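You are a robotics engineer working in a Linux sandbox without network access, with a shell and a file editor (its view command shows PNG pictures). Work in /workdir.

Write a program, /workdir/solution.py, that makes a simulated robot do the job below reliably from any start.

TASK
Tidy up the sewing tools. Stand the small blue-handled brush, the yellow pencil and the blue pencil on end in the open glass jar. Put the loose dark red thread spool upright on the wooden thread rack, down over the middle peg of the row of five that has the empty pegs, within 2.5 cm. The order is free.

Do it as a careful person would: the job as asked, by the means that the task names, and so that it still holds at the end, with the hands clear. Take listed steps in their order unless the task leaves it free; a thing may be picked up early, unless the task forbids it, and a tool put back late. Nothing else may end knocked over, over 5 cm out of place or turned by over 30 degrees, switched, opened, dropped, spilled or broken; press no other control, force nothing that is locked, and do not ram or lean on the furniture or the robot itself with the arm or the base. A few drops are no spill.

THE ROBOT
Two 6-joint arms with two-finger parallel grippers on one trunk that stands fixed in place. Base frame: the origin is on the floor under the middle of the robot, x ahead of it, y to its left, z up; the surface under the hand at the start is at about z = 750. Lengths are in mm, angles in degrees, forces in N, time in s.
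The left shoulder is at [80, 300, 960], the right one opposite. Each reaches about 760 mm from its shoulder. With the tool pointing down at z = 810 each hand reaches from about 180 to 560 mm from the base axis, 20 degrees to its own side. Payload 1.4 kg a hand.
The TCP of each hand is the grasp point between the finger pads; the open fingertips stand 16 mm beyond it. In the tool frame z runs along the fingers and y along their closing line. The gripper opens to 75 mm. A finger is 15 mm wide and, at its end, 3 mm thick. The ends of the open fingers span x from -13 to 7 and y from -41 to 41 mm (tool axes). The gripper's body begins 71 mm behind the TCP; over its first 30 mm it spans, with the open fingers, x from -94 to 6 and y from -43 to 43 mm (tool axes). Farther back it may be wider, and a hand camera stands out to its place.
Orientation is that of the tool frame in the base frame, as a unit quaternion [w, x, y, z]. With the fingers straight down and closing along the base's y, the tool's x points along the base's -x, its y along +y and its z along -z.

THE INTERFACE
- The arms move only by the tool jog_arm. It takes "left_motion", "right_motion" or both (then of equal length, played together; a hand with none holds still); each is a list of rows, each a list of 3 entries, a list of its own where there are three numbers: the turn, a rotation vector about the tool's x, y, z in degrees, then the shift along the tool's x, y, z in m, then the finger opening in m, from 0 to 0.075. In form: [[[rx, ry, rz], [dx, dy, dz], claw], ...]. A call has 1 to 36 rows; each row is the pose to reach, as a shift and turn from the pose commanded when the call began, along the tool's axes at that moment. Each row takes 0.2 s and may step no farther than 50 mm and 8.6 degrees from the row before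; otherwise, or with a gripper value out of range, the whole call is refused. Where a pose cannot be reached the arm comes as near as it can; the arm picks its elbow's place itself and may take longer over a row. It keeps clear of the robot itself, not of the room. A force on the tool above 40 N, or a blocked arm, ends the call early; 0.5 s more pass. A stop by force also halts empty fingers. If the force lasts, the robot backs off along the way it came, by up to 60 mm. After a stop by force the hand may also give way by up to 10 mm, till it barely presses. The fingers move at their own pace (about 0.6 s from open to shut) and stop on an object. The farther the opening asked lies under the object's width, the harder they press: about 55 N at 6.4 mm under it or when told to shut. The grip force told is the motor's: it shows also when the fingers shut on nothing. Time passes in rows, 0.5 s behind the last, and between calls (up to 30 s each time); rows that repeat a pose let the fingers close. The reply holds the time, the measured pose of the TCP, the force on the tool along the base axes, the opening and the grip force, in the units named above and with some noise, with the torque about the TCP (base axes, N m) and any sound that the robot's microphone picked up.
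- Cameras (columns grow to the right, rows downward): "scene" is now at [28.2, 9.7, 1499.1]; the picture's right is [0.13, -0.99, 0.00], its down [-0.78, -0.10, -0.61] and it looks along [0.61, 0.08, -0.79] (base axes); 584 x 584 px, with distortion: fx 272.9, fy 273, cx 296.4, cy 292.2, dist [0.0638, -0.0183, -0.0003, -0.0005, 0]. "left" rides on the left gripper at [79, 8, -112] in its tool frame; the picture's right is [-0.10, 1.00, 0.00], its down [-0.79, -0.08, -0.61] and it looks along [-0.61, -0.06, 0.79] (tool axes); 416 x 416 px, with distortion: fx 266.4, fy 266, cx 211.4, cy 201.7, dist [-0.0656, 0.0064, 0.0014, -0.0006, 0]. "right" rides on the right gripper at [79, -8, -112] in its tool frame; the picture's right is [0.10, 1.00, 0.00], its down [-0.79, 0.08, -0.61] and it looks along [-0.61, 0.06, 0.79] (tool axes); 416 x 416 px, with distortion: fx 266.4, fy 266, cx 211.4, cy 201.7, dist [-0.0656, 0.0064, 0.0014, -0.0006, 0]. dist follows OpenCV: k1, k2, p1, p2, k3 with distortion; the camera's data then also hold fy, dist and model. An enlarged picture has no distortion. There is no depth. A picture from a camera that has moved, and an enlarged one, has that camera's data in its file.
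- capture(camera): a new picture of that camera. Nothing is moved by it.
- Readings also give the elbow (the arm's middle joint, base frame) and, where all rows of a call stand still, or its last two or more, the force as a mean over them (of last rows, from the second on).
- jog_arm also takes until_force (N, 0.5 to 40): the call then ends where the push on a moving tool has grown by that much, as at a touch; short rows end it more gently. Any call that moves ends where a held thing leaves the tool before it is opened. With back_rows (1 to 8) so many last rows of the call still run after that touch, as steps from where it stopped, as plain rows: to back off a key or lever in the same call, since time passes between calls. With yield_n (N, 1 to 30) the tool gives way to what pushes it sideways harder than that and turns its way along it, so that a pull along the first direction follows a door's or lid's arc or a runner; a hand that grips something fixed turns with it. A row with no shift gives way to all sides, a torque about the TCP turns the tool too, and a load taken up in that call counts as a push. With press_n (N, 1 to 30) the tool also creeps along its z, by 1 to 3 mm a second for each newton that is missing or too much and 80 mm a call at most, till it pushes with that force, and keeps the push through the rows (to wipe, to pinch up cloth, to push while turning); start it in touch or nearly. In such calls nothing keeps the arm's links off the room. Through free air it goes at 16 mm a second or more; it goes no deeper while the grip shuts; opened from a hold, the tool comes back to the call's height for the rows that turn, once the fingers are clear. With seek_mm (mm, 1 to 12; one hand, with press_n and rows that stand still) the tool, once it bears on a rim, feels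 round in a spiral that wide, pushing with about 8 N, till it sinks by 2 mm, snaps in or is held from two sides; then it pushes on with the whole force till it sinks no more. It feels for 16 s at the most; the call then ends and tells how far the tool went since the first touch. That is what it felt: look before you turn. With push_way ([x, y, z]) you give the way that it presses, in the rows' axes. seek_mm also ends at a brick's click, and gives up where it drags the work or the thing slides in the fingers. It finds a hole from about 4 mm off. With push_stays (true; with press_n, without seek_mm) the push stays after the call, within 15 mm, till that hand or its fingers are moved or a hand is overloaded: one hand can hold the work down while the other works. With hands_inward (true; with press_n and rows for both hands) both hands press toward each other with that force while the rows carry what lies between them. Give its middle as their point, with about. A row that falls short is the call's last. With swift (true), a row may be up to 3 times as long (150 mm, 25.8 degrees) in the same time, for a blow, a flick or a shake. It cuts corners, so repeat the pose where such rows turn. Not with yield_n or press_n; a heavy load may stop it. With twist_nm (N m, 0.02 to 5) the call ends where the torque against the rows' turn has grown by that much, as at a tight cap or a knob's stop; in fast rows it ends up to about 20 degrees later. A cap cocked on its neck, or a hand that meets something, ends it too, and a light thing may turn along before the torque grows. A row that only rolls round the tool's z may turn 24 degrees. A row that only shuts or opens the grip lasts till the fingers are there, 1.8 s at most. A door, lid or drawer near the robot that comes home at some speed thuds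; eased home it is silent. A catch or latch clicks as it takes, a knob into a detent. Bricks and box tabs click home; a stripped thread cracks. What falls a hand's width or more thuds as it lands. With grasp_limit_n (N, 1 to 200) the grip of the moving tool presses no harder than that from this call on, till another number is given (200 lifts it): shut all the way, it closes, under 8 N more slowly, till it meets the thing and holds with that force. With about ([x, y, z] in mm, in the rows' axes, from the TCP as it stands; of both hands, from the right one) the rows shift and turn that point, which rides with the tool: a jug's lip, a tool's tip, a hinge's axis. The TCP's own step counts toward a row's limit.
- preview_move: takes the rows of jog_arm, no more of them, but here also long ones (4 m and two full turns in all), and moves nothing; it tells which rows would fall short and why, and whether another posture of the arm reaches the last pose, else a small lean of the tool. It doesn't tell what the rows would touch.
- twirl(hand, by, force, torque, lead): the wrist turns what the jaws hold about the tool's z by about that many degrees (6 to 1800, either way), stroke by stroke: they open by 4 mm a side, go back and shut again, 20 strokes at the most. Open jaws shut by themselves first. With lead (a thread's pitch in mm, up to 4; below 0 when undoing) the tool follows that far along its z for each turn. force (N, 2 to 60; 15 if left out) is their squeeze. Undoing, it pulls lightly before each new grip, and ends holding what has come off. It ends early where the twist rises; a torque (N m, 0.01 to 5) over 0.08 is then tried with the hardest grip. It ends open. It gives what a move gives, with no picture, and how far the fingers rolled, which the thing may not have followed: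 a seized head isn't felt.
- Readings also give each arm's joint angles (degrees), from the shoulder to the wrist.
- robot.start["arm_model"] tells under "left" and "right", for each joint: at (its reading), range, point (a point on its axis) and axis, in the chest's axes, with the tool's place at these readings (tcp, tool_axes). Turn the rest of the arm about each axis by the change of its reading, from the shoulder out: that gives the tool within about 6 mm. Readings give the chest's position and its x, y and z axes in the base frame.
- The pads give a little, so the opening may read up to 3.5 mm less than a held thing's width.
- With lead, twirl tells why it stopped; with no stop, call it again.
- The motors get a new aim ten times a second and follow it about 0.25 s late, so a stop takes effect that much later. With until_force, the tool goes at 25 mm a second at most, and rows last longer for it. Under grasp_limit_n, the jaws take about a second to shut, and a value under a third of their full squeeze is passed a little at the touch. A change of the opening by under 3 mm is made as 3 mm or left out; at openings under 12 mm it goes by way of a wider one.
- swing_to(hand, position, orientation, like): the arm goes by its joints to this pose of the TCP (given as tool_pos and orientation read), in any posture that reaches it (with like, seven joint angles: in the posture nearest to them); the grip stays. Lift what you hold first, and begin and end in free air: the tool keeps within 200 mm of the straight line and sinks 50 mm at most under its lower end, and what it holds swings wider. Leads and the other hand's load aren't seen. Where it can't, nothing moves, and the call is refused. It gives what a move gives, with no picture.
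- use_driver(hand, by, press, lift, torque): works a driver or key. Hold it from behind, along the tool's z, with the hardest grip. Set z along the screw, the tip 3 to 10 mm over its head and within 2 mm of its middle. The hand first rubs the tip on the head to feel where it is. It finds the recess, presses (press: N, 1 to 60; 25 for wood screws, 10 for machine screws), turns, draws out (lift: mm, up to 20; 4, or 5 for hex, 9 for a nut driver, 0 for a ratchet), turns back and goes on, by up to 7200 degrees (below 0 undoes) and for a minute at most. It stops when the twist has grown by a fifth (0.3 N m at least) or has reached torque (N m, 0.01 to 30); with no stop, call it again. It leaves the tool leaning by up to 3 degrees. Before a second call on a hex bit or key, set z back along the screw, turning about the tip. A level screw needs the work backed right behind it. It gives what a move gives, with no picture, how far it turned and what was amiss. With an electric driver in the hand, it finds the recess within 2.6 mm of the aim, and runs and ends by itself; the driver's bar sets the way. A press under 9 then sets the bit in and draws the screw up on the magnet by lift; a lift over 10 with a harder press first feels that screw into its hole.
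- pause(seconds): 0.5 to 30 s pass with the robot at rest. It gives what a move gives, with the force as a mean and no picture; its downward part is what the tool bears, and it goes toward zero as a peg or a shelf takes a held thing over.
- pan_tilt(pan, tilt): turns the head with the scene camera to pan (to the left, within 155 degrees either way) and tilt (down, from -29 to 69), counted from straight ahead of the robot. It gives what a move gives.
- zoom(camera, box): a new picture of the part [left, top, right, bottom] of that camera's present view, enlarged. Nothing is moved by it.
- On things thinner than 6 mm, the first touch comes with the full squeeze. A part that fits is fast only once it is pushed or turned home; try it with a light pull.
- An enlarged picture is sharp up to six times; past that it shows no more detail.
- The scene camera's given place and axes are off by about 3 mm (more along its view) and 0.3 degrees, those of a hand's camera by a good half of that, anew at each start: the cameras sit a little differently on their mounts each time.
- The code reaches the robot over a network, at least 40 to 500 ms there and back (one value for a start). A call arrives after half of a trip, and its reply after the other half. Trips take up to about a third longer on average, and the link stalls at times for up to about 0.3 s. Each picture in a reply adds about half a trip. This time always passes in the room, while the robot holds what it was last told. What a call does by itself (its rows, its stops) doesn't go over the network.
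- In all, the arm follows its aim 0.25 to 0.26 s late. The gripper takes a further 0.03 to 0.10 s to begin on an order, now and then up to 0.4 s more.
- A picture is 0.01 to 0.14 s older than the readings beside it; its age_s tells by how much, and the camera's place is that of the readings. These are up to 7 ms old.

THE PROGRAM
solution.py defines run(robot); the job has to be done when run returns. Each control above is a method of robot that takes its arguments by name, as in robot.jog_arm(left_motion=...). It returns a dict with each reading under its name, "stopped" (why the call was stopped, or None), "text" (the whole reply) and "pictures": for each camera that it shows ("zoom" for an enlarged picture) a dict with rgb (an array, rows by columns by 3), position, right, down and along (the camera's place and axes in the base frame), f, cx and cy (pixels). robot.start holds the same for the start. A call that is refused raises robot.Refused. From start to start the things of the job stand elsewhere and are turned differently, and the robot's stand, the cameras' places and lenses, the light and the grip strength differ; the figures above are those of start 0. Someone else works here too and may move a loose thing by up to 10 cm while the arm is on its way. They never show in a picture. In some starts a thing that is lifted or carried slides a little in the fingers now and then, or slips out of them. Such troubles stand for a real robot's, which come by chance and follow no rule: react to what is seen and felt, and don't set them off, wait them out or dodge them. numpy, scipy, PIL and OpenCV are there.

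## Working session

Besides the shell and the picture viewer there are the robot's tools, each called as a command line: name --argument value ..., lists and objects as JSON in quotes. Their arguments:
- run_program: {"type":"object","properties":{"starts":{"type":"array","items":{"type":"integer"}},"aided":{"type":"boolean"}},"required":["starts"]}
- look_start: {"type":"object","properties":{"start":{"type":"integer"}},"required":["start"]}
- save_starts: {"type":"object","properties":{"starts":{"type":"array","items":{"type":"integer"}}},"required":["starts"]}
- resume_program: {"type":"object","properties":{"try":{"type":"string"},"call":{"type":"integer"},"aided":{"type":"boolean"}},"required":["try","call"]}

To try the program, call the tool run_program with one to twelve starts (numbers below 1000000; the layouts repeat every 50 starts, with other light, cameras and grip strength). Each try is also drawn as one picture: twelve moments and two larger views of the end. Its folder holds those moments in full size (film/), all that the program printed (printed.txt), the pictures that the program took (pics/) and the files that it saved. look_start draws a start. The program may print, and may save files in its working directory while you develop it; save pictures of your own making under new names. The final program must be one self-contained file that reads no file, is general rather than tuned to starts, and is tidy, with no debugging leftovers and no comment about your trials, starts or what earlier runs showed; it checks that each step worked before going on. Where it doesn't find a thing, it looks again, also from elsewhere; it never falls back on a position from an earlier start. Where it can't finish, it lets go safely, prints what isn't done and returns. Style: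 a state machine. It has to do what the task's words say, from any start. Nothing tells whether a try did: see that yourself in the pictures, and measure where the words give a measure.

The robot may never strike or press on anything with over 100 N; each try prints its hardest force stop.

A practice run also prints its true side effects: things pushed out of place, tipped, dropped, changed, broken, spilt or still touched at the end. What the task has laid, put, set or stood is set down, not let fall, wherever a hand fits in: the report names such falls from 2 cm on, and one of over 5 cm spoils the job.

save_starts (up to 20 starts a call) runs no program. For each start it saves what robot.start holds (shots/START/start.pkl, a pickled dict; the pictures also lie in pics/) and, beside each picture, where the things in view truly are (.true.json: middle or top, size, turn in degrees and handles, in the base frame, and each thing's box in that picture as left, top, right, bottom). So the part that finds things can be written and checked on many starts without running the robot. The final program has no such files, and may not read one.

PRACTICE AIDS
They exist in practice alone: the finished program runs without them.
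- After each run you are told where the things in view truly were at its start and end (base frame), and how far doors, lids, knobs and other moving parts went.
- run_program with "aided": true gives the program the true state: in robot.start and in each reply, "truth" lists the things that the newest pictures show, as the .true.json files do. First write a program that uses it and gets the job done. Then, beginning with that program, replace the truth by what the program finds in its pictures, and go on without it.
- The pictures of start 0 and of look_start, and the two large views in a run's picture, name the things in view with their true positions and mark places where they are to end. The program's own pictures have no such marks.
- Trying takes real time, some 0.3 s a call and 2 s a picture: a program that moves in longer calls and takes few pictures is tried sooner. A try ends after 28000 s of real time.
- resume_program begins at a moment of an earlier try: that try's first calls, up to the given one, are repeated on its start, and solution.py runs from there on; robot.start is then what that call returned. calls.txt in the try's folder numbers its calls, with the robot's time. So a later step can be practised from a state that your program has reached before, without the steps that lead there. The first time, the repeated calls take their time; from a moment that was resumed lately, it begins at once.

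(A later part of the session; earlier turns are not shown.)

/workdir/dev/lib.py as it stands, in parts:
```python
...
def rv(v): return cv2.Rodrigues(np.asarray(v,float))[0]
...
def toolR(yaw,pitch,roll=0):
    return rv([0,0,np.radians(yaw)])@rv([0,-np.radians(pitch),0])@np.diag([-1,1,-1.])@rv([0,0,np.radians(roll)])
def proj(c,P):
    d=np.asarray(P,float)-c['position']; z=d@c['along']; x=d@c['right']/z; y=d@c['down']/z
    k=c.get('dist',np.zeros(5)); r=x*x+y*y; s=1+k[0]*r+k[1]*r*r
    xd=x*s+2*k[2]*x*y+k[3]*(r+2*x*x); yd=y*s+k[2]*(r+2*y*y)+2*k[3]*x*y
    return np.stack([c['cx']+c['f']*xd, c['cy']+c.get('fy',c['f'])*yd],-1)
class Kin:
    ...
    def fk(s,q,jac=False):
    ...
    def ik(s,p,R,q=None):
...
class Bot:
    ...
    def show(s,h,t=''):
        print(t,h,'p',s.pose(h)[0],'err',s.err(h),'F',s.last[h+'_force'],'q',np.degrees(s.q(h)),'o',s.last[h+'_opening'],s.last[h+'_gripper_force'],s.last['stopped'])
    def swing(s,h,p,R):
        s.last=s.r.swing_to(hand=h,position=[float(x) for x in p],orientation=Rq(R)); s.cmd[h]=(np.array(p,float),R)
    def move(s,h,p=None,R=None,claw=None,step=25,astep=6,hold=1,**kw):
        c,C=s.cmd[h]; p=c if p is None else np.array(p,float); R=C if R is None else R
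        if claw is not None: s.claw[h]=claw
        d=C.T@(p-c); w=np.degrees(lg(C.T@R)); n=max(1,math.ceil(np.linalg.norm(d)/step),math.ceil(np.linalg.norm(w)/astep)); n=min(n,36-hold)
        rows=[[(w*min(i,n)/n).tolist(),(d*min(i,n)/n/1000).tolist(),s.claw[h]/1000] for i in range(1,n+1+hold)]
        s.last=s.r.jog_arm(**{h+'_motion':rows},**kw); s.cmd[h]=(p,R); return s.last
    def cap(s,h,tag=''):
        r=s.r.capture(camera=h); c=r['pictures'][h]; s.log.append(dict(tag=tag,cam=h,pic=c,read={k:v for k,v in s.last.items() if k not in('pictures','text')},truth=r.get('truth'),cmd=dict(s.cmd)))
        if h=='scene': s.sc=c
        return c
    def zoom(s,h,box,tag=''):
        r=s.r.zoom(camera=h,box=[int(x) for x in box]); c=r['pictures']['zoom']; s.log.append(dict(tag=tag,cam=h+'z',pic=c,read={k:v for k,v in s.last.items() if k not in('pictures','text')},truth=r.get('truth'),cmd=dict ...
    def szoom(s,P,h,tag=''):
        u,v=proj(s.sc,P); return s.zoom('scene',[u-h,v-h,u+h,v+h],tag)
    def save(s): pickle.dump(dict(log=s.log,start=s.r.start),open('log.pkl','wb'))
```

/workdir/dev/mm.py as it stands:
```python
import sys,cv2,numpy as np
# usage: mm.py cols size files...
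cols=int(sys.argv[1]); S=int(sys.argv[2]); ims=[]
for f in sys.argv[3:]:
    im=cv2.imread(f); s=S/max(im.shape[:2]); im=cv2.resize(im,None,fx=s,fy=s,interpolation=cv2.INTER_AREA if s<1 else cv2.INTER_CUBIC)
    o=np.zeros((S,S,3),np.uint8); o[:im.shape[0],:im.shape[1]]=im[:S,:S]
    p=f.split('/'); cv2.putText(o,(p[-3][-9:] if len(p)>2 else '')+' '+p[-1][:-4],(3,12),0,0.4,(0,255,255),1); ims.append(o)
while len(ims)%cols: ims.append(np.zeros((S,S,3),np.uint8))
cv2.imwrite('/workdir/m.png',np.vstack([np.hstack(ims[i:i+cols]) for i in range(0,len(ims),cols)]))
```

```bash
cd /workdir/runs/005_start0; head -41 printed.txt | cut -c1-125; python3 /workdir/dev/mm.py 6 260 $(ls pics/*_right.png | tail -18)
```

```text
 right p [ 252.3 -503.8  998.4] err [ 2.3  -3.8  -1.6  -0.67 -0.14 -0.22] F [4.4, -4.3, 1.4] q [-46.    1.7  97.7  70.   89.4
 left p [251.8 503.2 999.3] err [ 1.8   3.2  -0.7   0.61  0.09 -0.03] F [3.6, 3.3, 2.7] q [-46.    1.7  97.5  70.4  89.4  -6.
 right p [ 418.4 -148.2  862.9] err [-1.6   1.8   2.9   0.55 -0.16  0.52] F [-0.2, -0.4, 0.3] q [22.7 29.7 93.1 46.9 90.   2.
pause right p [ 418.3 -148.2  862.8] err [-1.7   1.8   2.8   0.55 -0.16  0.52] F [-4.0, -1.3, 0.7] q [22.7 29.7 93.1 46.9 89.
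pause right p [ 418.4 -148.2  862.8] err [-1.6   1.8   2.8   0.55 -0.16  0.52] F [-3.6, -0.6, -0.2] q [22.7 29.7 93.1 46.9 90
ax0 1 right p [ 418.8 -148.   861.8] err [-2.2   2.    1.8   0.53 -0.05  0.52] F [-4.3, -1.8, -0.4] q [22.7 29.9 92.9 46.9 90
ax0 1 right p [ 419.4 -147.9  862.1] err [-2.6   2.1   2.1   0.53 -0.05  0.52] F [-4.2, -2.3, -0.2] q [22.7 30.  92.8 46.9 90
ax0 1 right p [ 421.5 -147.2  862.1] err [-1.5   2.8   2.1   0.55 -0.16  0.52] F [-4.2, -0.5, 0.3] q [22.6 30.3 92.3 47.  90.
ax0 2 right p [ 423.6 -147.6  862. ] err [-1.4   2.4   2.    0.57 -0.16  0.29] F [-4.8, -0.9, 0.7] q [22.5 30.7 91.7 47.2 90.
ax0 2 right p [ 425.7 -147.9  862.2] err [-1.3   2.1   2.2   0.6  -0.27  0.18] F [-4.5, -1.4, -1.0] q [22.3 31.1 91.1 47.4 90
ax0 2 right p [ 428.  -147.6  861.9] err [-1.    2.4   1.9   0.61 -0.26  0.04] F [-4.1, -1.3, 0.5] q [22.3 31.6 90.3 47.6 90.
ax0 -2 right p [ 428.  -147.6  861.9] err [ 1.    2.4   1.9   0.61 -0.26  0.04] F [-0.9, 0.2, 0.8] q [22.3 31.6 90.3 47.6 90.
ax0 -2 right p [ 425.7 -148.   860. ] err [0.7  2.   0.   0.43 0.06 0.15] F [1.5, 1.4, 0.2] q [22.3 31.5 90.8 47.6 90.   2.2]
ax0 -2 right p [ 422.  -149.   857.5] err [-1.    1.   -2.5   0.22  0.6   0.15] F [3.0, 1.0, 0.2] q [22.4 31.5 91.6 47.5 90. 
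ax0 -2 right p [ 419.6 -149.8  855.3] err [-1.4   0.2  -4.7   0.01  1.03  0.26] F [3.9, 1.0, -1.2] q [22.4 31.5 92.2 47.3 90.
ax0 -2 right p [ 418.2 -149.8  855.3] err [-0.8   0.2  -4.7   0.01  1.03  0.26] F [4.0, 1.1, 0.4] q [22.5 31.2 92.6 47.1 90. 
ax0 -2 right p [ 416.1 -150.2  855.9] err [-0.9  -0.2  -4.1   0.03  0.91  0.26] F [3.8, 0.7, -0.3] q [22.6 30.7 93.2 46.9 90.
ax1 1 right p [ 416.  -149.8  856. ] err [-1.   -0.8  -4.    0.04  0.92  0.15] F [4.4, 0.9, -0.8] q [22.6 30.6 93.3 46.9 90. 
ax1 1 right p [ 415.6 -149.4  856.1] err [-1.4  -1.4  -3.9   0.04  0.92  0.15] F [4.0, -0.1, -0.6] q [22.6 30.6 93.3 46.9 90.
ax1 1 right p [ 415.3 -148.4  856.2] err [-1.7  -1.4  -3.8   0.03  0.91  0.26] F [1.7, -0.2, -0.3] q [22.8 30.6 93.3 46.9 90.
ax1 2 right p [ 414.4 -146.   856.1] err [-2.6  -1.   -3.9   0.03  0.91  0.26] F [0.3, 0.3, -0.5] q [23.1 30.6 93.3 46.9 90. 
ax1 2 right p [ 414.1 -144.8  856.1] err [-2.9  -1.8  -3.9   0.03  0.91  0.26] F [-0.6, -0.8, -1.0] q [23.3 30.6 93.2 46.9 90
ax1 2 right p [ 414.4 -142.   857.2] err [-2.6  -1.   -2.8   0.3   0.73  0.28] F [-1.9, -1.7, -1.0] q [23.7 30.7 93.  46.9 90
ax1 -2 right p [ 414.7 -142.6  857.3] err [-2.3   0.4  -2.7   0.33  0.62  0.16] F [-1.2, -0.7, -1.1] q [23.5 30.7 93.  46.9 9
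ax1 -2 right p [ 414.9 -143.1  857.3] err [-2.1   1.9  -2.7   0.34  0.62  0.05] F [0.7, 0.1, -1.4] q [23.5 30.6 93.  46.9 90.
ax1 -2 right p [ 415.5 -144.3  857.2] err [-1.5   2.7  -2.8   0.22  0.6   0.15] F [3.1, 1.6, 0.3] q [23.3 30.6 93.  46.9 90.1
ax1 -2 right p [ 415.4 -147.   856.5] err [-1.6   2.   -3.5   0.19  0.82  0.04] F [3.7, 2.3, 0.1] q [23.  30.6 93.2 46.9 90.1
ax1 -2 right p [ 414.8 -149.4  855.8] err [-2.2   1.6  -4.2  -0.07  0.9   0.12] F [4.4, 2.5, 0.2] q [22.7 30.5 93.6 46.8 90.1
ax1 -2 right p [ 415.6 -151.7  855.4] err [-1.4   1.3  -4.6  -0.06  0.91  0.  ] F [3.0, 2.2, 0.5] q [22.4 30.5 93.6 46.8 90.1
ax2 1 right p [ 415.6 -151.7  855.5] err [-1.4   1.3  -5.5  -0.06  0.91  0.  ] F [3.9, 2.5, -0.2] q [22.4 30.5 93.6 46.8 90.1
ax2 1 right p [ 415.5 -151.8  856.6] err [-1.5   1.2  -5.4   0.07  0.81  0.01] F [2.6, 1.7, -1.2] q [22.4 30.3 93.6 46.8 90.1
ax2 1 right p [ 415.9 -151.5  857.7] err [-1.1   1.5  -5.3   0.09  0.69  0.03] F [2.5, 1.3, -1.1] q [22.4 30.1 93.6 46.8 90.1
ax2 2 right p [ 415.2 -152.   858.7] err [-1.8   1.   -6.3   0.07  0.81  0.01] F [1.2, 0.8, -1.6] q [22.4 30.  93.6 47.1 90.1
ax2 2 right p [ 414.4 -152.5  859. ] err [-2.6   0.5  -8.   -0.06  0.91  0.  ] F [1.2, 0.9, -2.4] q [22.4 30.  93.6 47.3 90.1
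ax2 2 right p [ 413.7 -152.9  861.2] err [-3.3   0.1  -7.8  -0.06  0.91  0.  ] F [-0.4, 0.1, -2.8] q [22.4 29.6 93.6 47.7 90.
ax2 -2 right p [ 413.7 -152.9  861.1] err [-3.3   0.1  -5.9  -0.06  0.91  0.  ] F [1.0, 0.7, -1.4] q [22.4 29.6 93.6 47.7 90.
ax2 -2 right p [ 413.8 -152.9  861.2] err [-3.2   0.1  -3.8  -0.06  0.91  0.  ] F [0.6, 0.5, -0.9] q [22.4 29.6 93.6 47.7 90.
ax2 -2 right p [ 414.7 -152.3  860.9] err [-2.3   0.7  -2.1   0.09  0.69  0.03] F [0.8, 1.2, -1.0] q [22.4 29.6 93.6 47.4 90.
ax2 -2 right p [ 415.9 -151.8  861. ] err [-1.1   1.2   0.    0.15  0.35  0.03] F [1.8, 0.9, -0.4] q [22.4 29.7 93.6 47.  90.
ax2 -2 right p [ 416.1 -151.6  859.2] err [-0.9   1.4   0.2   0.17  0.24  0.02] F [1.3, 0.4, 1.0] q [22.4 29.6 94.  46.5 90.1
ax2 -2 right p [ 417.4 -151.2  859.1] err [ 0.4   1.8   2.1   0.35 -0.08  0.03] F [1.1, 0.8, 0.4] q [22.4 29.7 94.1 46.1 90.1
```

View /workdir/m.png

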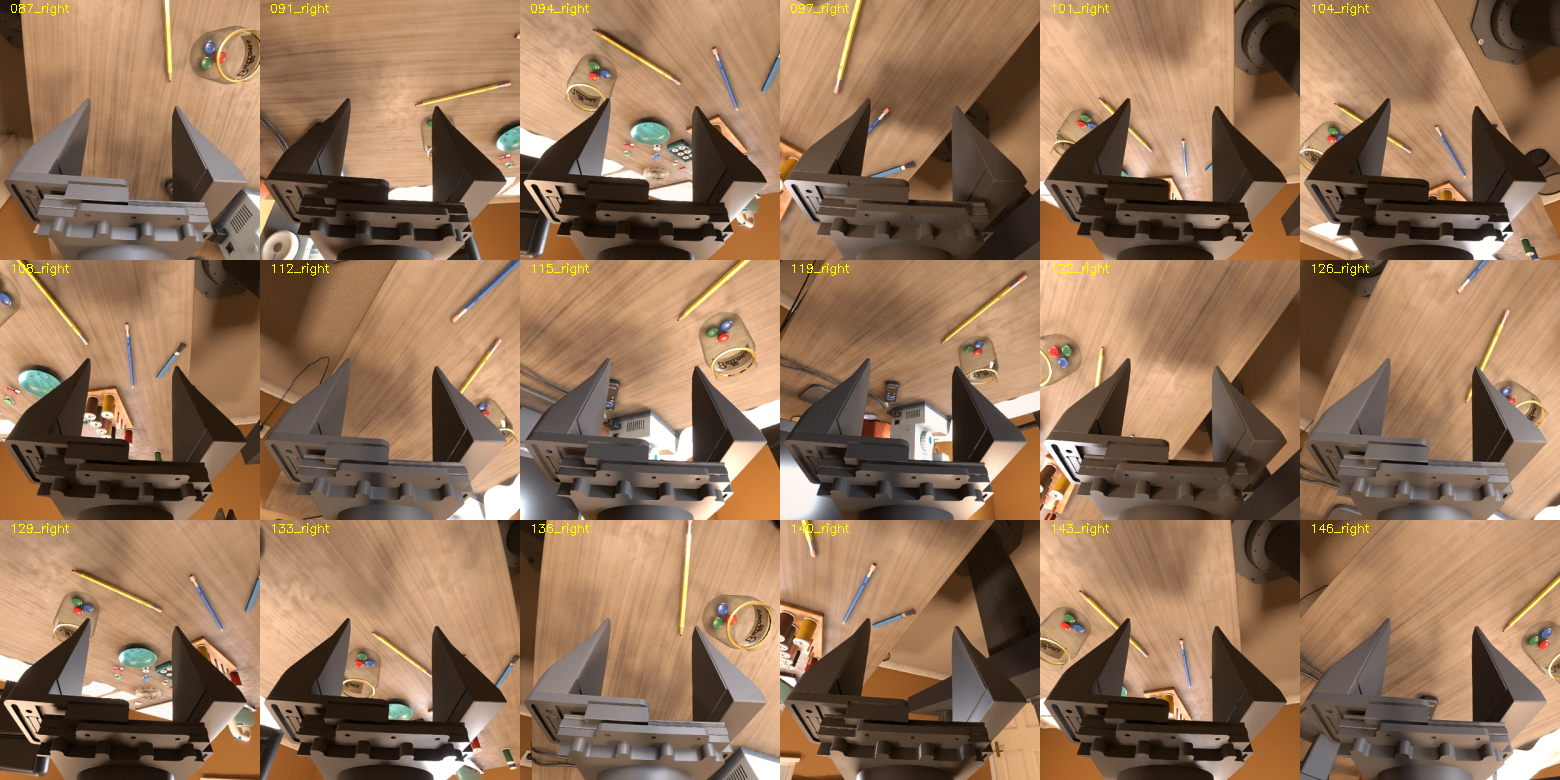

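```bash
cd /workdir; cat > dev/align.py <<'E'
import sys; sys.path.insert(0,'/workdir/dev')
from lib import *
X0,X1,Y0,Y1=250,900,-480,420
def ortho(pics,z=750):
    xs,ys=np.meshgrid(np.arange(X0,X1),np.arange(Y0,Y1),indexing='ij'); P=np.stack([xs,ys,np.full(xs.shape,z)],-1).astype(float)
    acc=np.zeros(P.shape); W=np.zeros(P.shape[:2])
    for c in pics:
        uv=proj(c,P).astype(np.float32); n=c['rgb'].shape[0]
        w=np.clip(np.minimum(uv,n-1-uv).min(-1),0,60)
        acc+=cv2.remap(c['rgb'],uv[...,0],uv[...,1],cv2.INTER_LINEAR)*w[...,None]; W+=w
    return acc/np.maximum(W,1e-6)[...,None],W>0
def moved(c,x):
    R=rv(x[3:]); d=dict(c); d['position']=c['position']+x[:3]
    for k in('right','down','along'): d[k]=R@c[k]
    return d
if __name__=='__main__':
    L=pickle.load(open(sys.argv[1]+'/log.pkl','rb'))['log']
    M,ok=ortho([e['pic'] for e in L if e['tag']=='map'])
    cal=[e for e in L if e['tag']=='cal']
    def hp(im):
        g=np.log(im.mean(-1)+5).astype(np.float32); return cv2.GaussianBlur(g,(0,0),1.2)-cv2.GaussianBlur(g,(0,0),8)
    A,_=ortho([cal[10]['pic']])
    out=np.vstack([np.hstack([M,A])[...,::-1],np.repeat(np.clip(np.hstack([hp(M),hp(A)])*1500+128,0,255)[...,None],3,-1)]).astype(np.uint8)
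    cv2.imwrite('m.png',cv2.resize(out,None,fx=.8,fy=.8,interpolation=cv2.INTER_AREA))
E
python3 dev/align.py runs/005_start0
```

```text
(no output)
```

View /workdir/m.png

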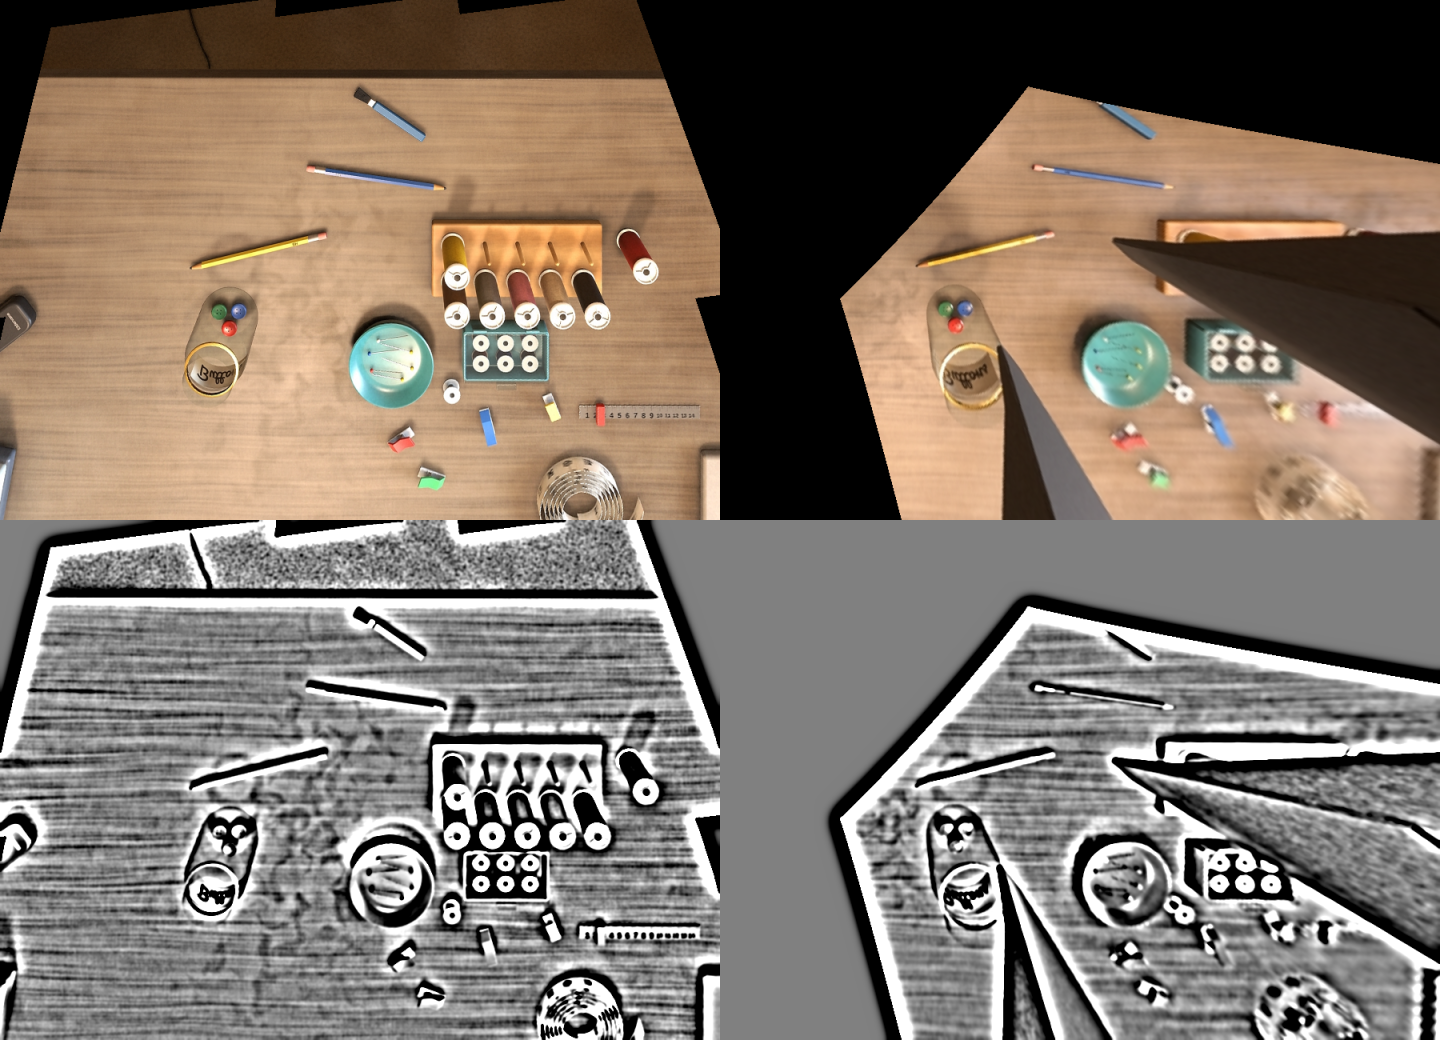

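```bash
cd /workdir; cat > dev/align2.py <<'E'
import sys; sys.path.insert(0,'/workdir/dev')
from align import *
from scipy.optimize import least_squares
def norm_hp(rgb,valid,s1,s2):
    g=np.log(rgb.mean(-1)+5).astype(np.float32); v=valid.astype(np.float32)
    B=lambda a,s: cv2.GaussianBlur(a*v,(0,0),s)/np.maximum(cv2.GaussianBlur(v,(0,0),s),1e-3)
    h=B(g,s1)-B(g,s2); h=np.clip(h,-.06,.06)
    return (h/np.sqrt(B(h*h,10)+1e-5)*v).astype(np.float32)
def wood(rgb):
    f=cv2.GaussianBlur(rgb.astype(np.float32),(0,0),1.2); r,g,b=f[...,0],f[...,1],f[...,2]
    return (r>1.08*g)&(r<1.45*g)&(g>1.08*b)&(g<1.6*b)&(r>95)
xs,ys=np.meshgrid(np.arange(X0,X1),np.arange(Y0,Y1),indexing='ij'); PP=np.stack([xs,ys,np.full(xs.shape,750)],-1).astype(np.float32)
def warp(c):
    uv=proj(c,PP).astype(np.float32); d=PP-c['position']; z=d@c['along']; r=np.linalg.norm(d,axis=-1)
    ok=(uv.min(-1)>3)&(uv.max(-1)<412)&(z>0.6*r)&(r<380)&(uv[...,1]<290)
    return cv2.remap(c['rgb'],uv[...,0],uv[...,1],cv2.INTER_LINEAR),ok,uv
def fit(c,M,ok,x=None,verbose=False):
    okm=cv2.erode((ok&wood(M)).astype(np.uint8),np.ones((5,5)))>0
    H=norm_hp(M,okm,1.2,6); Hall=norm_hp(M,ok,1.5,8)
    x=np.zeros(6) if x is None else x
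    for S,hw in[(30,30),(12,22),(6,20)]:
        A,v,uv=warp(moved(c,x)); v=cv2.erode((v&wood(A)).astype(np.uint8),np.ones((5,5)))>0
        G=norm_hp(A,v,1.2,6); o=[]
        for i in range(S+hw,X1-X0-S-hw,14):
            for j in range(S+hw,Y1-Y0-S-hw,14):
                if not v[i,j] or v[i-hw:i+hw+1,j-hw:j+hw+1].mean()<.75 or okm[i-hw:i+hw+1,j-hw:j+hw+1].mean()<.6: continue
                r=cv2.matchTemplate(H[i-hw-S:i+hw+S+1,j-hw-S:j+hw+S+1],G[i-hw:i+hw+1,j-hw:j+hw+1],cv2.TM_CCOEFF_NORMED)
                a,b=np.unravel_index(r.argmax(),r.shape)
                if r.max()<.45 or min(a,b)==0 or max(a,b)==2*S: continue
                da=.5*(r[a-1,b]-r[a+1,b])/(r[a-1,b]-2*r[a,b]+r[a+1,b]); db=.5*(r[a,b-1]-r[a,b+1])/(r[a,b-1]-2*r[a,b]+r[a,b+1])
                o.append([*uv[i,j],X0+i+a-S+da,Y0+j+b-S+db,r.max()])
        if len(o)<10: return None
        o=np.array(o); K=np.array([[c['f'],0,c['cx']],[0,c['fy'],c['cy']],[0,0,1]]); n=cv2.undistortPoints(o[:,None,:2].copy(),K,c['dist'])[:,0]
        D=n[:,:1]*c['right']+n[:,1:]*c['down']+c['along']
        def res(x):
            d=D@rv(x[3:]).T; p=c['position']+x[:3]; Q=p+d*((750-p[2])/d[:,2])[:,None]
            return np.r_[((Q[:,:2]-o[:,2:4])*[1,.3]).ravel(),x[:3]/30,x[3:]*3]
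        for sc in ([6,2,.7] if S>20 else [1.5,.5]): x=least_squares(res,x,loss='cauchy',f_scale=sc,x_scale=[1,1,1,.005,.005,.005]).x
        e=np.abs(res(x)[:-6].reshape(-1,2)).max(1)
    return x,len(o),(e<.7).mean()
if __name__=='__main__':
    D=pickle.load(open(sys.argv[1]+'/log.pkl','rb')); L=D['log']
    M,ok=ortho([e['pic'] for e in L if e['tag']=='map']); out=[]
    for e in L:
        if e['tag']!='cal': continue
        r=fit(e['pic'],M,ok)
        if r is None: print('none'); continue
        x,n,f=r; h=e['cam']; q=np.array(e['read'][h+'_joint angles'])[[0,1,3,4,5,6]]; R=qR(e['read'][h+'_orientation'])
        print(q.round(),x[:3].round(1),np.degrees(x[3:]).round(1),'tool',(R.T@np.degrees(x[3:])).round(1),n,round(f,2)); out.append((e,x,n,f))
    pickle.dump(out,open(sys.argv[1]+'/fit.pkl','wb'))
E
python3 dev/align2.py runs/005_start0 > /tmp/a0 & python3 dev/align2.py runs/005_start3 > /tmp/a3; wait; cat /tmp/a0; echo; head -14 /tmp/a3
```

```text
[ 22.  52.  48.  75. 113.  77.] [-4.7 -4.5  1.5] [-0.  -0.7  0.1] tool [-0.5 -0.4  0.1] 254 0.94
[  9.  40.  68.  72.  87. -64.] [-4.  -2.3  2.8] [-0.6 -0.7  0.1] tool [ 0.9  0.3 -0.2] 243 0.94
[ 20.  40.  62.  74. 104.  78.] [-3.3 -6.7  1.9] [-0.  -0.7 -0.1] tool [-0.6 -0.4  0.2] 260 0.99
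[  0.  22.  93.  58.  76. -60.] [-4.2 -3.7  3.6] [-0.7 -0.7 -0. ] tool [ 1.   0.3 -0.2] 216 0.95
[  6.  22.  93.  58.  68. -71.] [-3.7 -4.9  4.9] [-0.8 -0.6 -0.2] tool [ 0.8  0.6 -0.1] 158 0.89
[20. 31. 76. 70. 91. 22.] [-3.7 -4.7  0.2] [-0.3 -0.9 -0.1] tool [ 0.3 -0.9  0.1] 279 0.96
[ 30.  21.  92.  56.  76. -52.] [-5.1 -2.3  5.1] [-1.1 -1.1 -0.2] tool [ 1.3  0.9 -0.2] 67 0.79
[ 10.  41.  62.  68. 103.  54.] [-4.7 -5.3  1.2] [-0.2 -0.8 -0. ] tool [-0.3 -0.7  0.1] 259 0.98
[-4. 46. 62. 73. 75. 84.] [-5.3 -8.7  1. ] [-0.3 -0.8 -0.1] tool [-0.8 -0.4 -0.1] 349 0.97
[ 4. 32. 79. 60. 92. 14.] [-3.7 -4.9  0.6] [-0.4 -0.7 -0.2] tool [ 0.3 -0.7  0.1] 274 0.98
[ 16.  43.  57.  66.  84. -26.] [-4.4 -3.2  2.5] [-0.6 -0.8 -0.1] tool [ 1.  -0.2 -0.1] 156 0.86
[ 35.  38.  80.  64. 106. -84.] [-6.8 -2.2  2.2] [-0.1 -1.   0.1] tool [0.8 0.6 0.2] 229 0.94
[  6.  26.  93.  58.  83. -64.] [-4.1 -4.1  3.9] [-0.7 -0.7 -0.2] tool [1.  0.4 0.1] 239 0.93
[ 22.  34.  79.  71.  92. -27.] [-4.  -2.2  0.9] [-0.2 -1.   0.1] tool [ 0.9 -0.5 -0.1] 218 0.97
[ 25.  32.  75.  65.  80. -47.] [-3.2 -3.8  4.6] [-0.8 -0.6 -0.3] tool [0.9 0.6 0.1] 125 0.86
[16. 26. 94. 61. 88. 78.] [-5.1 -5.4  0.1] [-0.2 -1.   0.2] tool [-0.7 -0.7 -0.2] 245 0.96
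[  7.  42.  63.  63. 102.  48.] [-4.9 -4.8  0.8] [-0.2 -0.8  0. ] tool [-0.4 -0.7  0.1] 273 0.98
[ 21.  24.  87.  60. 112.  67.] [-4.7 -4.8  1.5] [-0.1 -0.7  0. ] tool [-0.5 -0.6  0.2] 215 0.99
[  12.   28.   89.   59.  104. -102.] [-6.3 -2.4  3.7] [-0.2 -0.9  0.1] tool [0.8 0.5 0.1] 348 0.95
[ 4. 45. 63. 78. 74. 66.] [-4.7 -5.7 -0.2] [-0.4 -1.1  0.3] tool [-0.7 -0.8 -0.5] 314 0.96
[ 15.  35.  73.  56.  83. -21.] [-3.7 -3.8  2.3] [-0.6 -0.6 -0.2] tool [ 0.9 -0.1 -0. ] 173 0.91
[  5.  47.  58.  74.  89. -46.] [-3.9 -3.4  2.4] [-0.6 -0.7 -0.1] tool [ 0.9 -0.   0.1] 284 0.93
[-2. 54. 53. 77. 70. 78.] [-5.2 -5.8  0.1] [-0.4 -0.8  0.3] tool [-0.6 -0.5 -0.5] 283 0.97
[ 21.  29.  86.  66.  68. -90.] [-4.6 -3.8  5.1] [-0.8 -1.3  0. ] tool [ 0.8  1.2 -0.3] 103 0.92
[ 16.  29.  88.  59.  86. -50.] [-3.8 -2.9  3.3] [-0.5 -0.7 -0. ] tool [ 0.8  0.1 -0.1] 187 0.9
[-5. 43. 68. 74. 86. 39.] [-3.9 -5.7 -0.5] [-0.5 -0.9  0.1] tool [-0.3 -1.1 -0.1] 314 0.98

[ 22.  52.  48.  75. 113.  77.] [4.6 2.4 5.5] [ 1.3  1.2 -0.6] tool [0.5 1.7 0.4] 204 0.97
[  9.  39.  68.  72.  87. -64.] [ 0.9 -1.7  1. ] [ 1.5  1.3 -0.8] tool [-1.7 -1.1  0.9] 234 0.95
[ 20.  40.  62.  74. 105.  78.] [5.9 0.9 6.3] [ 1.3  1.1 -1. ] tool [0.6 1.7 0.9] 227 0.97
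[  0.  22.  94.  57.  76. -60.] [0.1 0.  1.3] [ 1.7  1.1 -0.6] tool [-1.6 -0.9  1. ] 229 0.91
[  6.  22.  94.  58.  68. -71.] [-0.  -3.   0.4] [ 1.5  1.4 -0.7] tool [-1.2 -1.2  1.3] 187 0.97
[20. 31. 77. 70. 91. 21.] [2.9 0.2 5.7] [ 1.3  1.1 -0.9] tool [-1.3  1.2  1. ] 275 0.97
[ 30.  21.  92.  56.  75. -51.] [ 0.6 -4.5  1.6] [ 0.4  1.8 -0.7] tool [-1.5 -0.2  1.2] 157 0.9
[ 10.  40.  62.  68. 102.  54.] [3.8 1.7 6.6] [ 1.7  0.9 -0.5] tool [-0.4  1.8  0.7] 218 0.97
[-4. 46. 62. 73. 75. 84.] [ 8.1 -4.3  8.9] [ 1.8  0.6 -1.1] tool [0.3 1.8 1.2] 373 0.98
[ 4. 32. 79. 60. 92. 14.] [1.  0.8 4.3] [ 1.9  0.7 -0.7] tool [-1.6  1.   1. ] 215 0.98
[ 16.  43.  57.  67.  84. -26.] [ 1.3 -0.9  3.6] [ 1.2  1.6 -0.4] tool [-1.7  0.4  0.9] 144 0.91
[ 35.  38.  81.  64. 106. -84.] [ 2.9 -5.4 -1. ] [ 0.8  1.7 -1. ] tool [-1.3 -1.5  0.6] 223 0.94
[  6.  25.  93.  58.  83. -64.] [-0.1 -2.1  1.1] [ 1.5  1.2 -0.9] tool [-1.5 -1.   1.1] 226 0.92
[ 22.  34.  78.  71.  92. -28.] [ 2.2 -0.6  3. ] [ 1.3  1.2 -1. ] tool [-1.9 -0.2  0.8] 216 0.97
```

```bash
cd /workdir; cat > dev/errmodel.py <<'E'
import sys; sys.path.insert(0,'/workdir/dev')
from lib import *
for run in sys.argv[1:]:
    F=pickle.load(open(run+'/fit.pkl','rb')); st=pickle.load(open(run+'/log.pkl','rb'))['start']
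    h=F[0][0]['cam']; K=Kin(st['arm_model'][h],np.array([0,0,960.]))
    rows={k:[] for k in['joint','mount','world','flex','lash']}; Y=[]
    sk=lambda v: np.array([[0,-v[2],v[1]],[v[2],0,-v[0]],[-v[1],v[0],0]])
    for e,x,n,f in F:
        if n<120: continue
        q=np.radians(e['read'][h+'_joint angles'])[[0,1,3,4,5,6]]; p,R,J,P=K.fk(q,True); c=e['pic']['position']
        # evaluate at the TCP
        y=np.r_[x[:3]+np.cross(x[3:],p-c),x[3:]]; Y.append(y)
        rows['joint'].append(J*np.radians(1))
        T=lambda o: np.block([[np.eye(3),-sk(p-o)*np.radians(1)],[np.zeros((3,3)),np.eye(3)*np.radians(1)]])
        rows['mount'].append(T(c)@np.block([[R,np.zeros((3,3))],[np.zeros((3,3)),R]]))
        rows['world'].append(T(np.array([450,-150,750.]))[:,[0,1,5]])
        ms=[(1.5,(P[1]+P[2])/2),(1.0,(P[2]+P[3])/2),(.4,P[3]),(1.0,p+R@[-40,0,-120])]
        tau=np.array([sum(m*9.81e-3*J[3:,k]@np.cross(o-P[k],[0,0,-1]) for (m,o),lim in zip(ms,[1,2,3,5]) if k<=lim) for k in range(6)])
        rows['flex'].append((J*tau*np.radians(1))[:,1:]); rows['lash'].append((J*np.tanh(tau/.1)*np.radians(1))[:,3:])
    Y=np.array(Y); W=np.array([1,1,1,200,200,200.]); pri=dict(joint=[1]*6,mount=[2,2,2,.2,.2,.2],world=[5,5,.3],flex=[.2,.2,.5,.5,.5],lash=[.3]*3)
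    print(run,'raw tcp err',Y[:,:3].mean(0),Y[:,:3].std(0))
    for use in[['joint','world'],['joint','mount','world'],['joint','mount','world','flex'],['joint','mount','world','flex','lash']]:
        A=np.concatenate([np.array(rows[k]) for k in use],2); s=np.concatenate([pri[k] for k in use])
        Aw=(A*W[:,None]).reshape(-1,len(s))/.5; b=(Y*W).ravel()/.5
        th=np.linalg.solve(Aw.T@Aw+np.diag(1/s**2),Aw.T@b); r=Y-A@th
        print(use,'res',r[:,:3].std(0),np.degrees(r[:,3:]).std(0)); print('    ',th)
E
python3 dev/errmodel.py runs/005_start0 runs/005_start3
```

```text
runs/005_start0 raw tcp err [-2.88 -5.14  2.15] [0.74 1.55 0.88]
['joint', 'world'] res [0.82 1.25 0.52] [0.22 0.16 0.13]
     [-0.05  0.21 -0.85 -0.08  0.53 -0.05 -7.23 -4.11  0.03]
['joint', 'mount', 'world'] res [0.45 0.79 0.47] [0.15 0.15 0.13]
     [-0.02 -0.02  0.21 -0.96  0.55 -0.01 -1.58 -0.17 -3.24 -0.02  0.17  0.01 -6.53 -4.08  0.04]
['joint', 'mount', 'world', 'flex'] res [0.4  0.76 0.46] [0.13 0.12 0.12]
     [-0.01 -0.38  0.04 -0.89  0.55  0.   -1.58 -0.22 -2.32 -0.02  0.17  0.01 -6.08 -4.05  0.04  0.02  0.04  0.67  0.64 -0.  ]
['joint', 'mount', 'world', 'flex', 'lash'] res [0.42 0.75 0.45] [0.13 0.11 0.12]
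     [ 0.   -0.43  0.09 -0.81  0.54  0.01 -1.55 -0.22 -1.93 -0.02  0.17  0.01 -6.06 -4.09  0.04  0.02  0.02  0.03 -0.2  -0.    0.14  0.18 -0.01]
runs/005_start3 raw tcp err [1.24 0.81 3.52] [2.31 2.33 1.79]
['joint', 'world'] res [1.33 1.8  0.62] [0.21 0.24 0.1 ]
     [-0.05 -0.95  0.75  1.01 -1.61  1.03  8.65 -2.11  0.13]
['joint', 'mount', 'world'] res [0.45 0.69 0.47] [0.19 0.14 0.11]
     [-0.43 -0.47  1.17  0.11 -1.56  0.5   0.96  1.13 -5.55 -0.18  0.03  0.    7.78  0.42  0.02]
['joint', 'mount', 'world', 'flex'] res [0.34 0.67 0.47] [0.18 0.11 0.11]
     [-0.42 -0.47  0.39  0.21 -1.57  0.51  0.96  1.12 -4.78 -0.17  0.03  0.    7.87  0.36  0.03 -0.01  0.15  0.62  0.47 -0.  ]
['joint', 'mount', 'world', 'flex', 'lash'] res [0.33 0.67 0.47] [0.17 0.1  0.11]
     [-0.42 -0.5   0.42  0.27 -1.57  0.52  0.98  1.12 -4.47 -0.17  0.02  0.    7.88  0.3   0.03 -0.    0.13  0.14 -0.24 -0.    0.11  0.15 -0.01]
```

```bash
cd /workdir; cat > solution.py <<'E'
import sys; sys.path.insert(0,'/workdir/dev')
from lib import *
def run(robot):
    sys.stdout=open('out.txt','w')
    b=Bot(robot)
    b.swing('right',[250,-500,1000],toolR(-40,10)); b.swing('left',[250,500,1000],toolR(40,10))
    robot.pan_tilt(pan=0,tilt=55)
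    b.cap('scene')
    for P in [(420,200),(420,-50),(420,-300),(680,200),(680,-50),(680,-300)]:
        b.szoom([*P,750],55,'map')
    h='right'; C=b.sc['position']; p=np.array([430,-20,980.]); v=(C-p)/np.linalg.norm(C-p)
    z=np.array([0,1,0.]); z-=v*(z@v); z/=np.linalg.norm(z)
    for name,R in[('side',np.stack([np.cross(-v,z),-v,z],1)),('front',np.stack([v,np.cross(z,v),z],1))]:
        print(name,b.kin[h].ik(p,R))
        try:
            b.swing(h,p,R); b.move(h,claw=10,hold=4); b.show(h); b.szoom(p-z*110-R[:,0]*20,75,name); b.szoom(p-z*30,40,name+'2')
        except robot.Refused as e: print(e)
    b.swing(h,[590,-186,900],toolR(12,45)); b.move(h); b.cap(h,'jar'); b.zoom(h,[110,0,310,200],'jarz')
    b.swing(h,[394,0,810],toolR(56,0)); b.move(h,claw=40); b.cap(h,'brush'); b.zoom(h,[110,30,310,230],'brushz')
    b.swing(h,[250,-500,1000],toolR(-40,10))
    h='left'
    b.swing(h,[548,170,880],toolR(0,25)); b.move(h); b.show(h); b.cap(h,'rack'); b.zoom(h,[110,0,310,200],'rackz')
    b.move(h,[548,170,840]); b.show(h); b.cap(h,'rack'); b.zoom(h,[110,20,310,220],'rackz')
    b.move(h,[548,170,880]); b.move(h,[550,310,880]); b.move(h,[550,310,830]);b.show(h); b.cap(h,'spool'); b.zoom(h,[110,20,310,220],'spoolz')
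    b.move(h,[480,250,900])
    K=b.kin[h]; q=K.ik(*b.cmd[h],b.q(h))[0]; rng=np.random.default_rng(0); q0=q.copy(); rec=[]
    for i in range(40):
        qp=b.q(h); q=q0+np.radians(rng.uniform(-1,1,6)*[2,2,2,2,2,2]); b.move(h,*K.fk(q),hold=2); rec.append((qp,q,b.q(h),b.last[h+'_force']))
    pickle.dump(rec,open('rec.pkl','wb'))
    b.save(); sys.stdout.flush()
E
```

```text
(no output)
```

run_program --starts '[0]'

```text
start 0: the program ran to its end; ended at 81 s after 74 calls; force stops 0; side effects: none; picture: runs/006_start0/film.png
truly, at the start (base frame, mm): lint brush middle [394.0, 13.0, 753.0], turned -124.0 degrees; button jar middle [644.0, -186.0, 796.0], turned 91.0 degrees; pencil middle [473.0, -5.0, 754.0], turned 82.0 degrees; pencil middle [564.0, -149.0, 754.0], turned -76.0 degrees; thread spool middle [550.0, 310.0, 778.0], turned 90.0 degrees; free thread peg top [548.0, 170.0, 762.0], turned -90.0 degrees; thread spool middle [592.0, 250.0, 790.0], turned 129.0 degrees; thread spool middle [592.0, 210.0, 790.0], turned 46.0 degrees; thread stand middle [570.0, 170.0, 773.0], turned -90.0 degrees; thread spool middle [592.0, 170.0, 790.0], turned -161.0 degrees; thread spool middle [592.0, 130.0, 790.0], turned -27.0 degrees; thread spool middle [548.0, 90.0, 790.0], turned -61.0 degrees; button middle [637.0, -198.0, 756.0], turned 85.0 degrees; button middle [637.0, -174.0, 756.0], turned 89.0 degrees; thread spool middle [592.0, 90.0, 790.0], turned -136.0 degrees; button middle [658.0, -186.0, 756.0], turned 35.0 degrees
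truly, at the end (base frame, mm): lint brush middle [394.0, 13.0, 753.0], turned -124.0 degrees; button jar middle [644.0, -186.0, 796.0], turned 91.0 degrees; pencil middle [473.0, -5.0, 754.0], turned 82.0 degrees; pencil middle [564.0, -149.0, 754.0], turned -76.0 degrees; thread spool middle [637.0, 355.0, 778.0], turned 86.0 degrees; free thread peg top [548.0, 170.0, 762.0], turned -90.0 degrees; thread spool middle [592.0, 250.0, 790.0], turned 129.0 degrees; thread spool middle [592.0, 210.0, 790.0], turned 46.0 degrees; thread spool middle [592.0, 170.0, 790.0], turned -161.0 degrees; thread stand middle [570.0, 170.0, 773.0], turned -90.0 degrees; thread spool middle [592.0, 130.0, 790.0], turned -27.0 degrees; thread spool middle [548.0, 90.0, 790.0], turned -61.0 degrees; thread spool middle [592.0, 90.0, 790.0], turned -136.0 degrees; bobbin middle [668.0, 185.0, 760.0], turned 90.0 degrees; bobbin middle [668.0, 155.0, 760.0], turned 90.0 degrees; bobbin box lid middle [681.0, 155.0, 772.0], turned to -0.0 degrees (shut 0.0, open 120.0)
truly, parts that move: bobbin box lid turns from 0 (shut) to 120 (open) degrees: -0 at the start, -0 to -0 on the way, -0 at the end; red clip jaw turns from 0 (shut) to 32 (open) degrees: -0 at the start, -0 to -0 on the way, -0 at the end; remote button one slides from 0 (shut) to 2 (open) mm: -0 at the start, -0 to -0 on the way, -0 at the end
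```

```bash
cd /workdir/runs/006_start0; cat out.txt | cut -c1-170; python3 - <<'E'
import sys; sys.path.insert(0,'/workdir/dev')
from lib import *
L=pickle.load(open('log.pkl','rb'))['log']
import os; os.makedirs('t',exist_ok=True)
for i,e in enumerate(L): cv2.imwrite(f"t/{i:02d}{e['tag']}.png",e['pic']['rgb'][...,::-1])
rec=pickle.load(open('rec.pkl','rb'))
qp,qc,q=[np.degrees([r[k] for r in rec]) for k in range(3)]
for j in range(6):
    d=qc[:,j]-qp[:,j]; e=q[:,j]-qc[:,j]
    print(j,'up',e[d>1].mean().round(2),e[d>1].std().round(2),'down',e[d<-1].mean().round(2),e[d<-1].std().round(2),'small',np.c_[d,q[:,j]-qp[:,j]][abs(d)<1].round(1).tolist()[:9])
E
ls t; python3 /workdir/dev/mm.py 4 400 t/*side*.png t/*front*.png t/*jar*.png t/*brush*.png t/*rackz.png t/*spool*.png
```

```text
side (array([0.25, 2.06, 0.03, 1.54, 0.03, 1.52]), np.float64(273.066004926326))
it found no way there; nothing moved
front (array([ 0.28,  0.71,  2.06, -1.11,  0.3 ,  2.06]), np.float64(68.9929619057717))
it found no way there; nothing moved
 left p [545.5 167.6 881.7] err [-2.5  -2.4   1.7  -0.26 -0.18 -0.41] F [-9.5, 1.9, -1.1] q [16.1 41.1 71.9 42.6 96.4 14.4] o 75.2 0.1 None
 left p [549.8 166.7 848. ] err [ 1.8  -3.3   8.   -0.48 -0.65 -0.46] F [0.9, -1.9, 1.6] q [16.1 43.5 75.8 35.8 96.4 14.4] o 75.2 0.0 None
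 left p [552.9 310.2 839.9] err [ 2.9   0.2   9.9   0.37 -1.13  0.43] F [0.3, 0.0, 1.6] q [-1.1 40.1 83.8 30.  90.  -0.8] o 75.2 0.0 None
0 up -0.15 0.1 down 0.22 0.09 small [[0.7, 0.5], [0.0, -0.1], [1.0, 0.7], [0.6, 0.3], [-0.5, -0.3], [0.2, 0.1], [0.8, 0.7], [0.3, 0.1], [-0.6, -0.4]]
1 up -0.67 0.18 down 0.89 0.1 small [[0.5, 0.0], [0.3, 0.1], [0.2, 0.1], [-0.7, -0.2], [0.6, 0.2], [0.3, 0.1], [0.7, 0.2], [0.3, -0.1], [-0.4, 0.0]]
2 up -0.33 0.21 down 0.53 0.23 small [[0.7, 0.7], [0.3, 0.1], [0.8, 0.4], [-0.2, 0.1], [0.7, 0.3], [0.3, 0.0], [0.2, 0.1], [-0.6, -0.2], [-0.2, 0.2]]
3 up -0.3 0.23 down 0.31 0.15 small [[-0.6, -0.5], [-0.8, -0.5], [-0.7, -0.7], [1.0, 1.1], [0.2, -0.1], [-0.0, -0.1], [-0.1, -0.2], [-0.2, -0.2], [0.0, -0.2]]
4 up -0.31 0.14 down 0.28 0.12 small [[0.2, 0.1], [0.3, 0.1], [-0.5, -0.2], [-0.3, -0.2], [-0.7, -0.7], [0.2, 0.1], [-0.2, -0.2], [0.5, 0.4], [-0.3, -0.3]]
5 up -0.27 0.15 down 0.29 0.11 small [[0.9, 0.5], [0.4, 0.2], [-0.2, -0.1], [-0.3, 0.0], [0.7, 0.7], [-0.8, -0.6], [-0.4, -0.3], [0.8, 0.6], [0.1, 0.2]]
00.png
01map.png
02map.png
03map.png
04map.png
05map.png
06map.png
07jar.png
08jarz.png
09brush.png
10brushz.png
11rack.png
12rackz.png
13rack.png
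14rackz.png
15spool.png
16spoolz.png[ WARN:0@0.004] global loadsave.cpp:275 findDecoder imread_('t/*side*.png'): can't open/read file: check file path/integrity
Traceback (most recent call last):
  File "/workdir/dev/mm.py", line 5, in <module>
    im=cv2.imread(f); s=S/max(im.shape[:2]); im=cv2.resize(im,None,fx=s,fy=s,interpolation=cv2.INTER_AREA if s<1 else cv2.INTER_CUBIC)
                              ^^^^^^^^
AttributeError: 'NoneType' object has no attribute 'shape'
```

View /workdir/m.png

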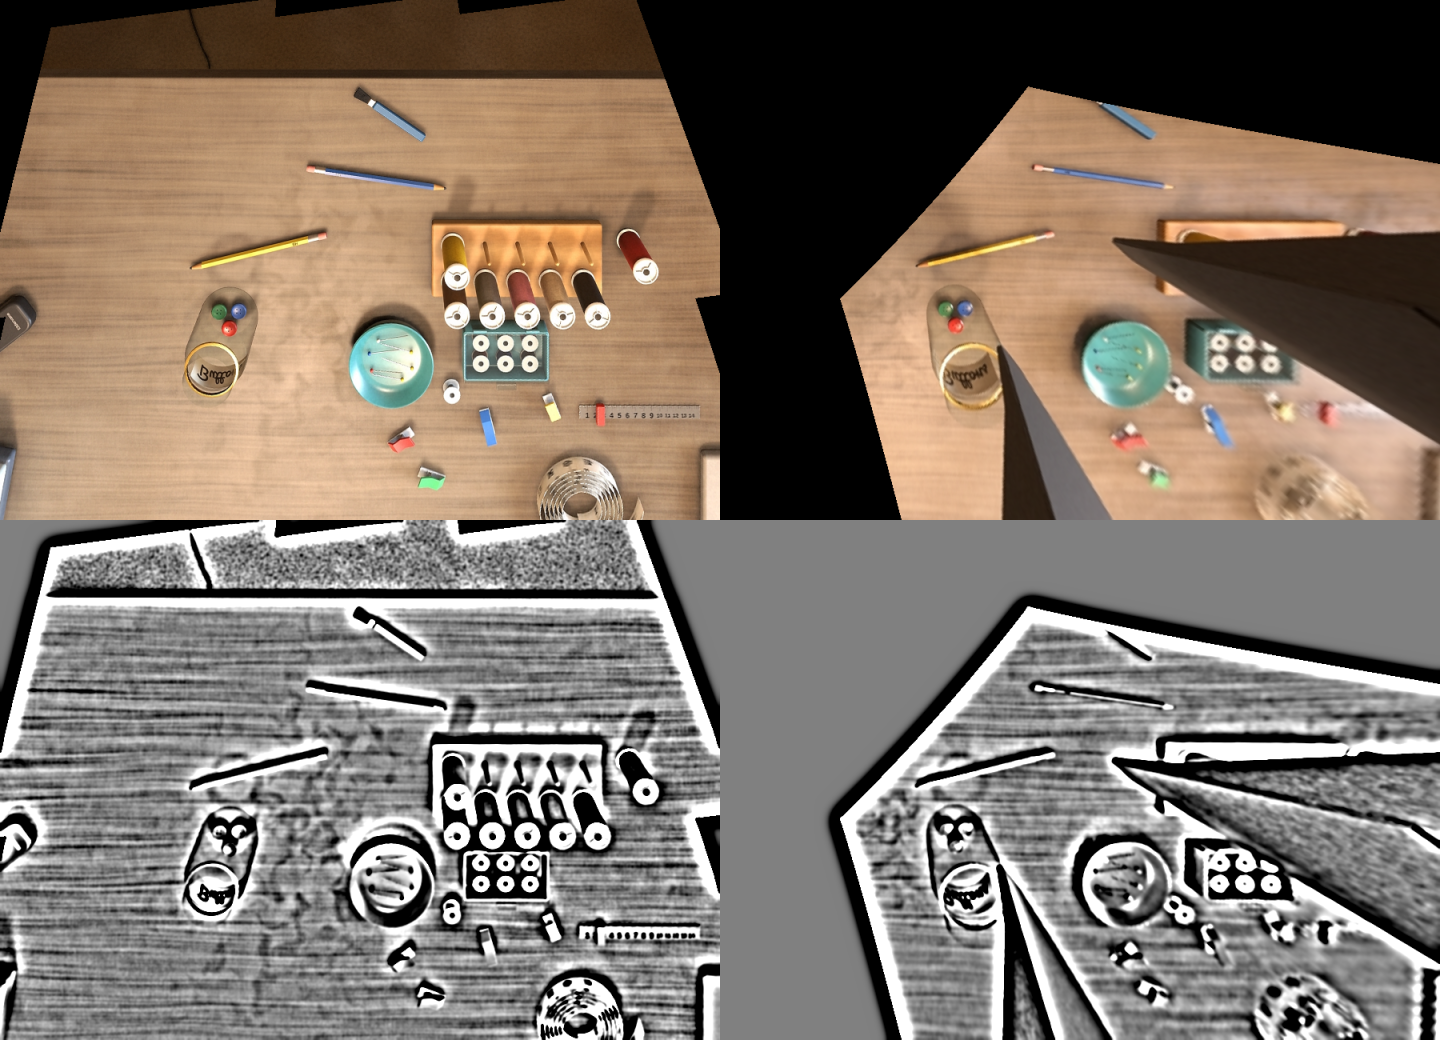

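```bash
cd /workdir/runs/006_start0; python3 /workdir/dev/mm.py 4 380 t/*jar*.png t/*brush*.png t/*rackz.png t/13rack.png t/15spool.png
```

```text
(no output)
```

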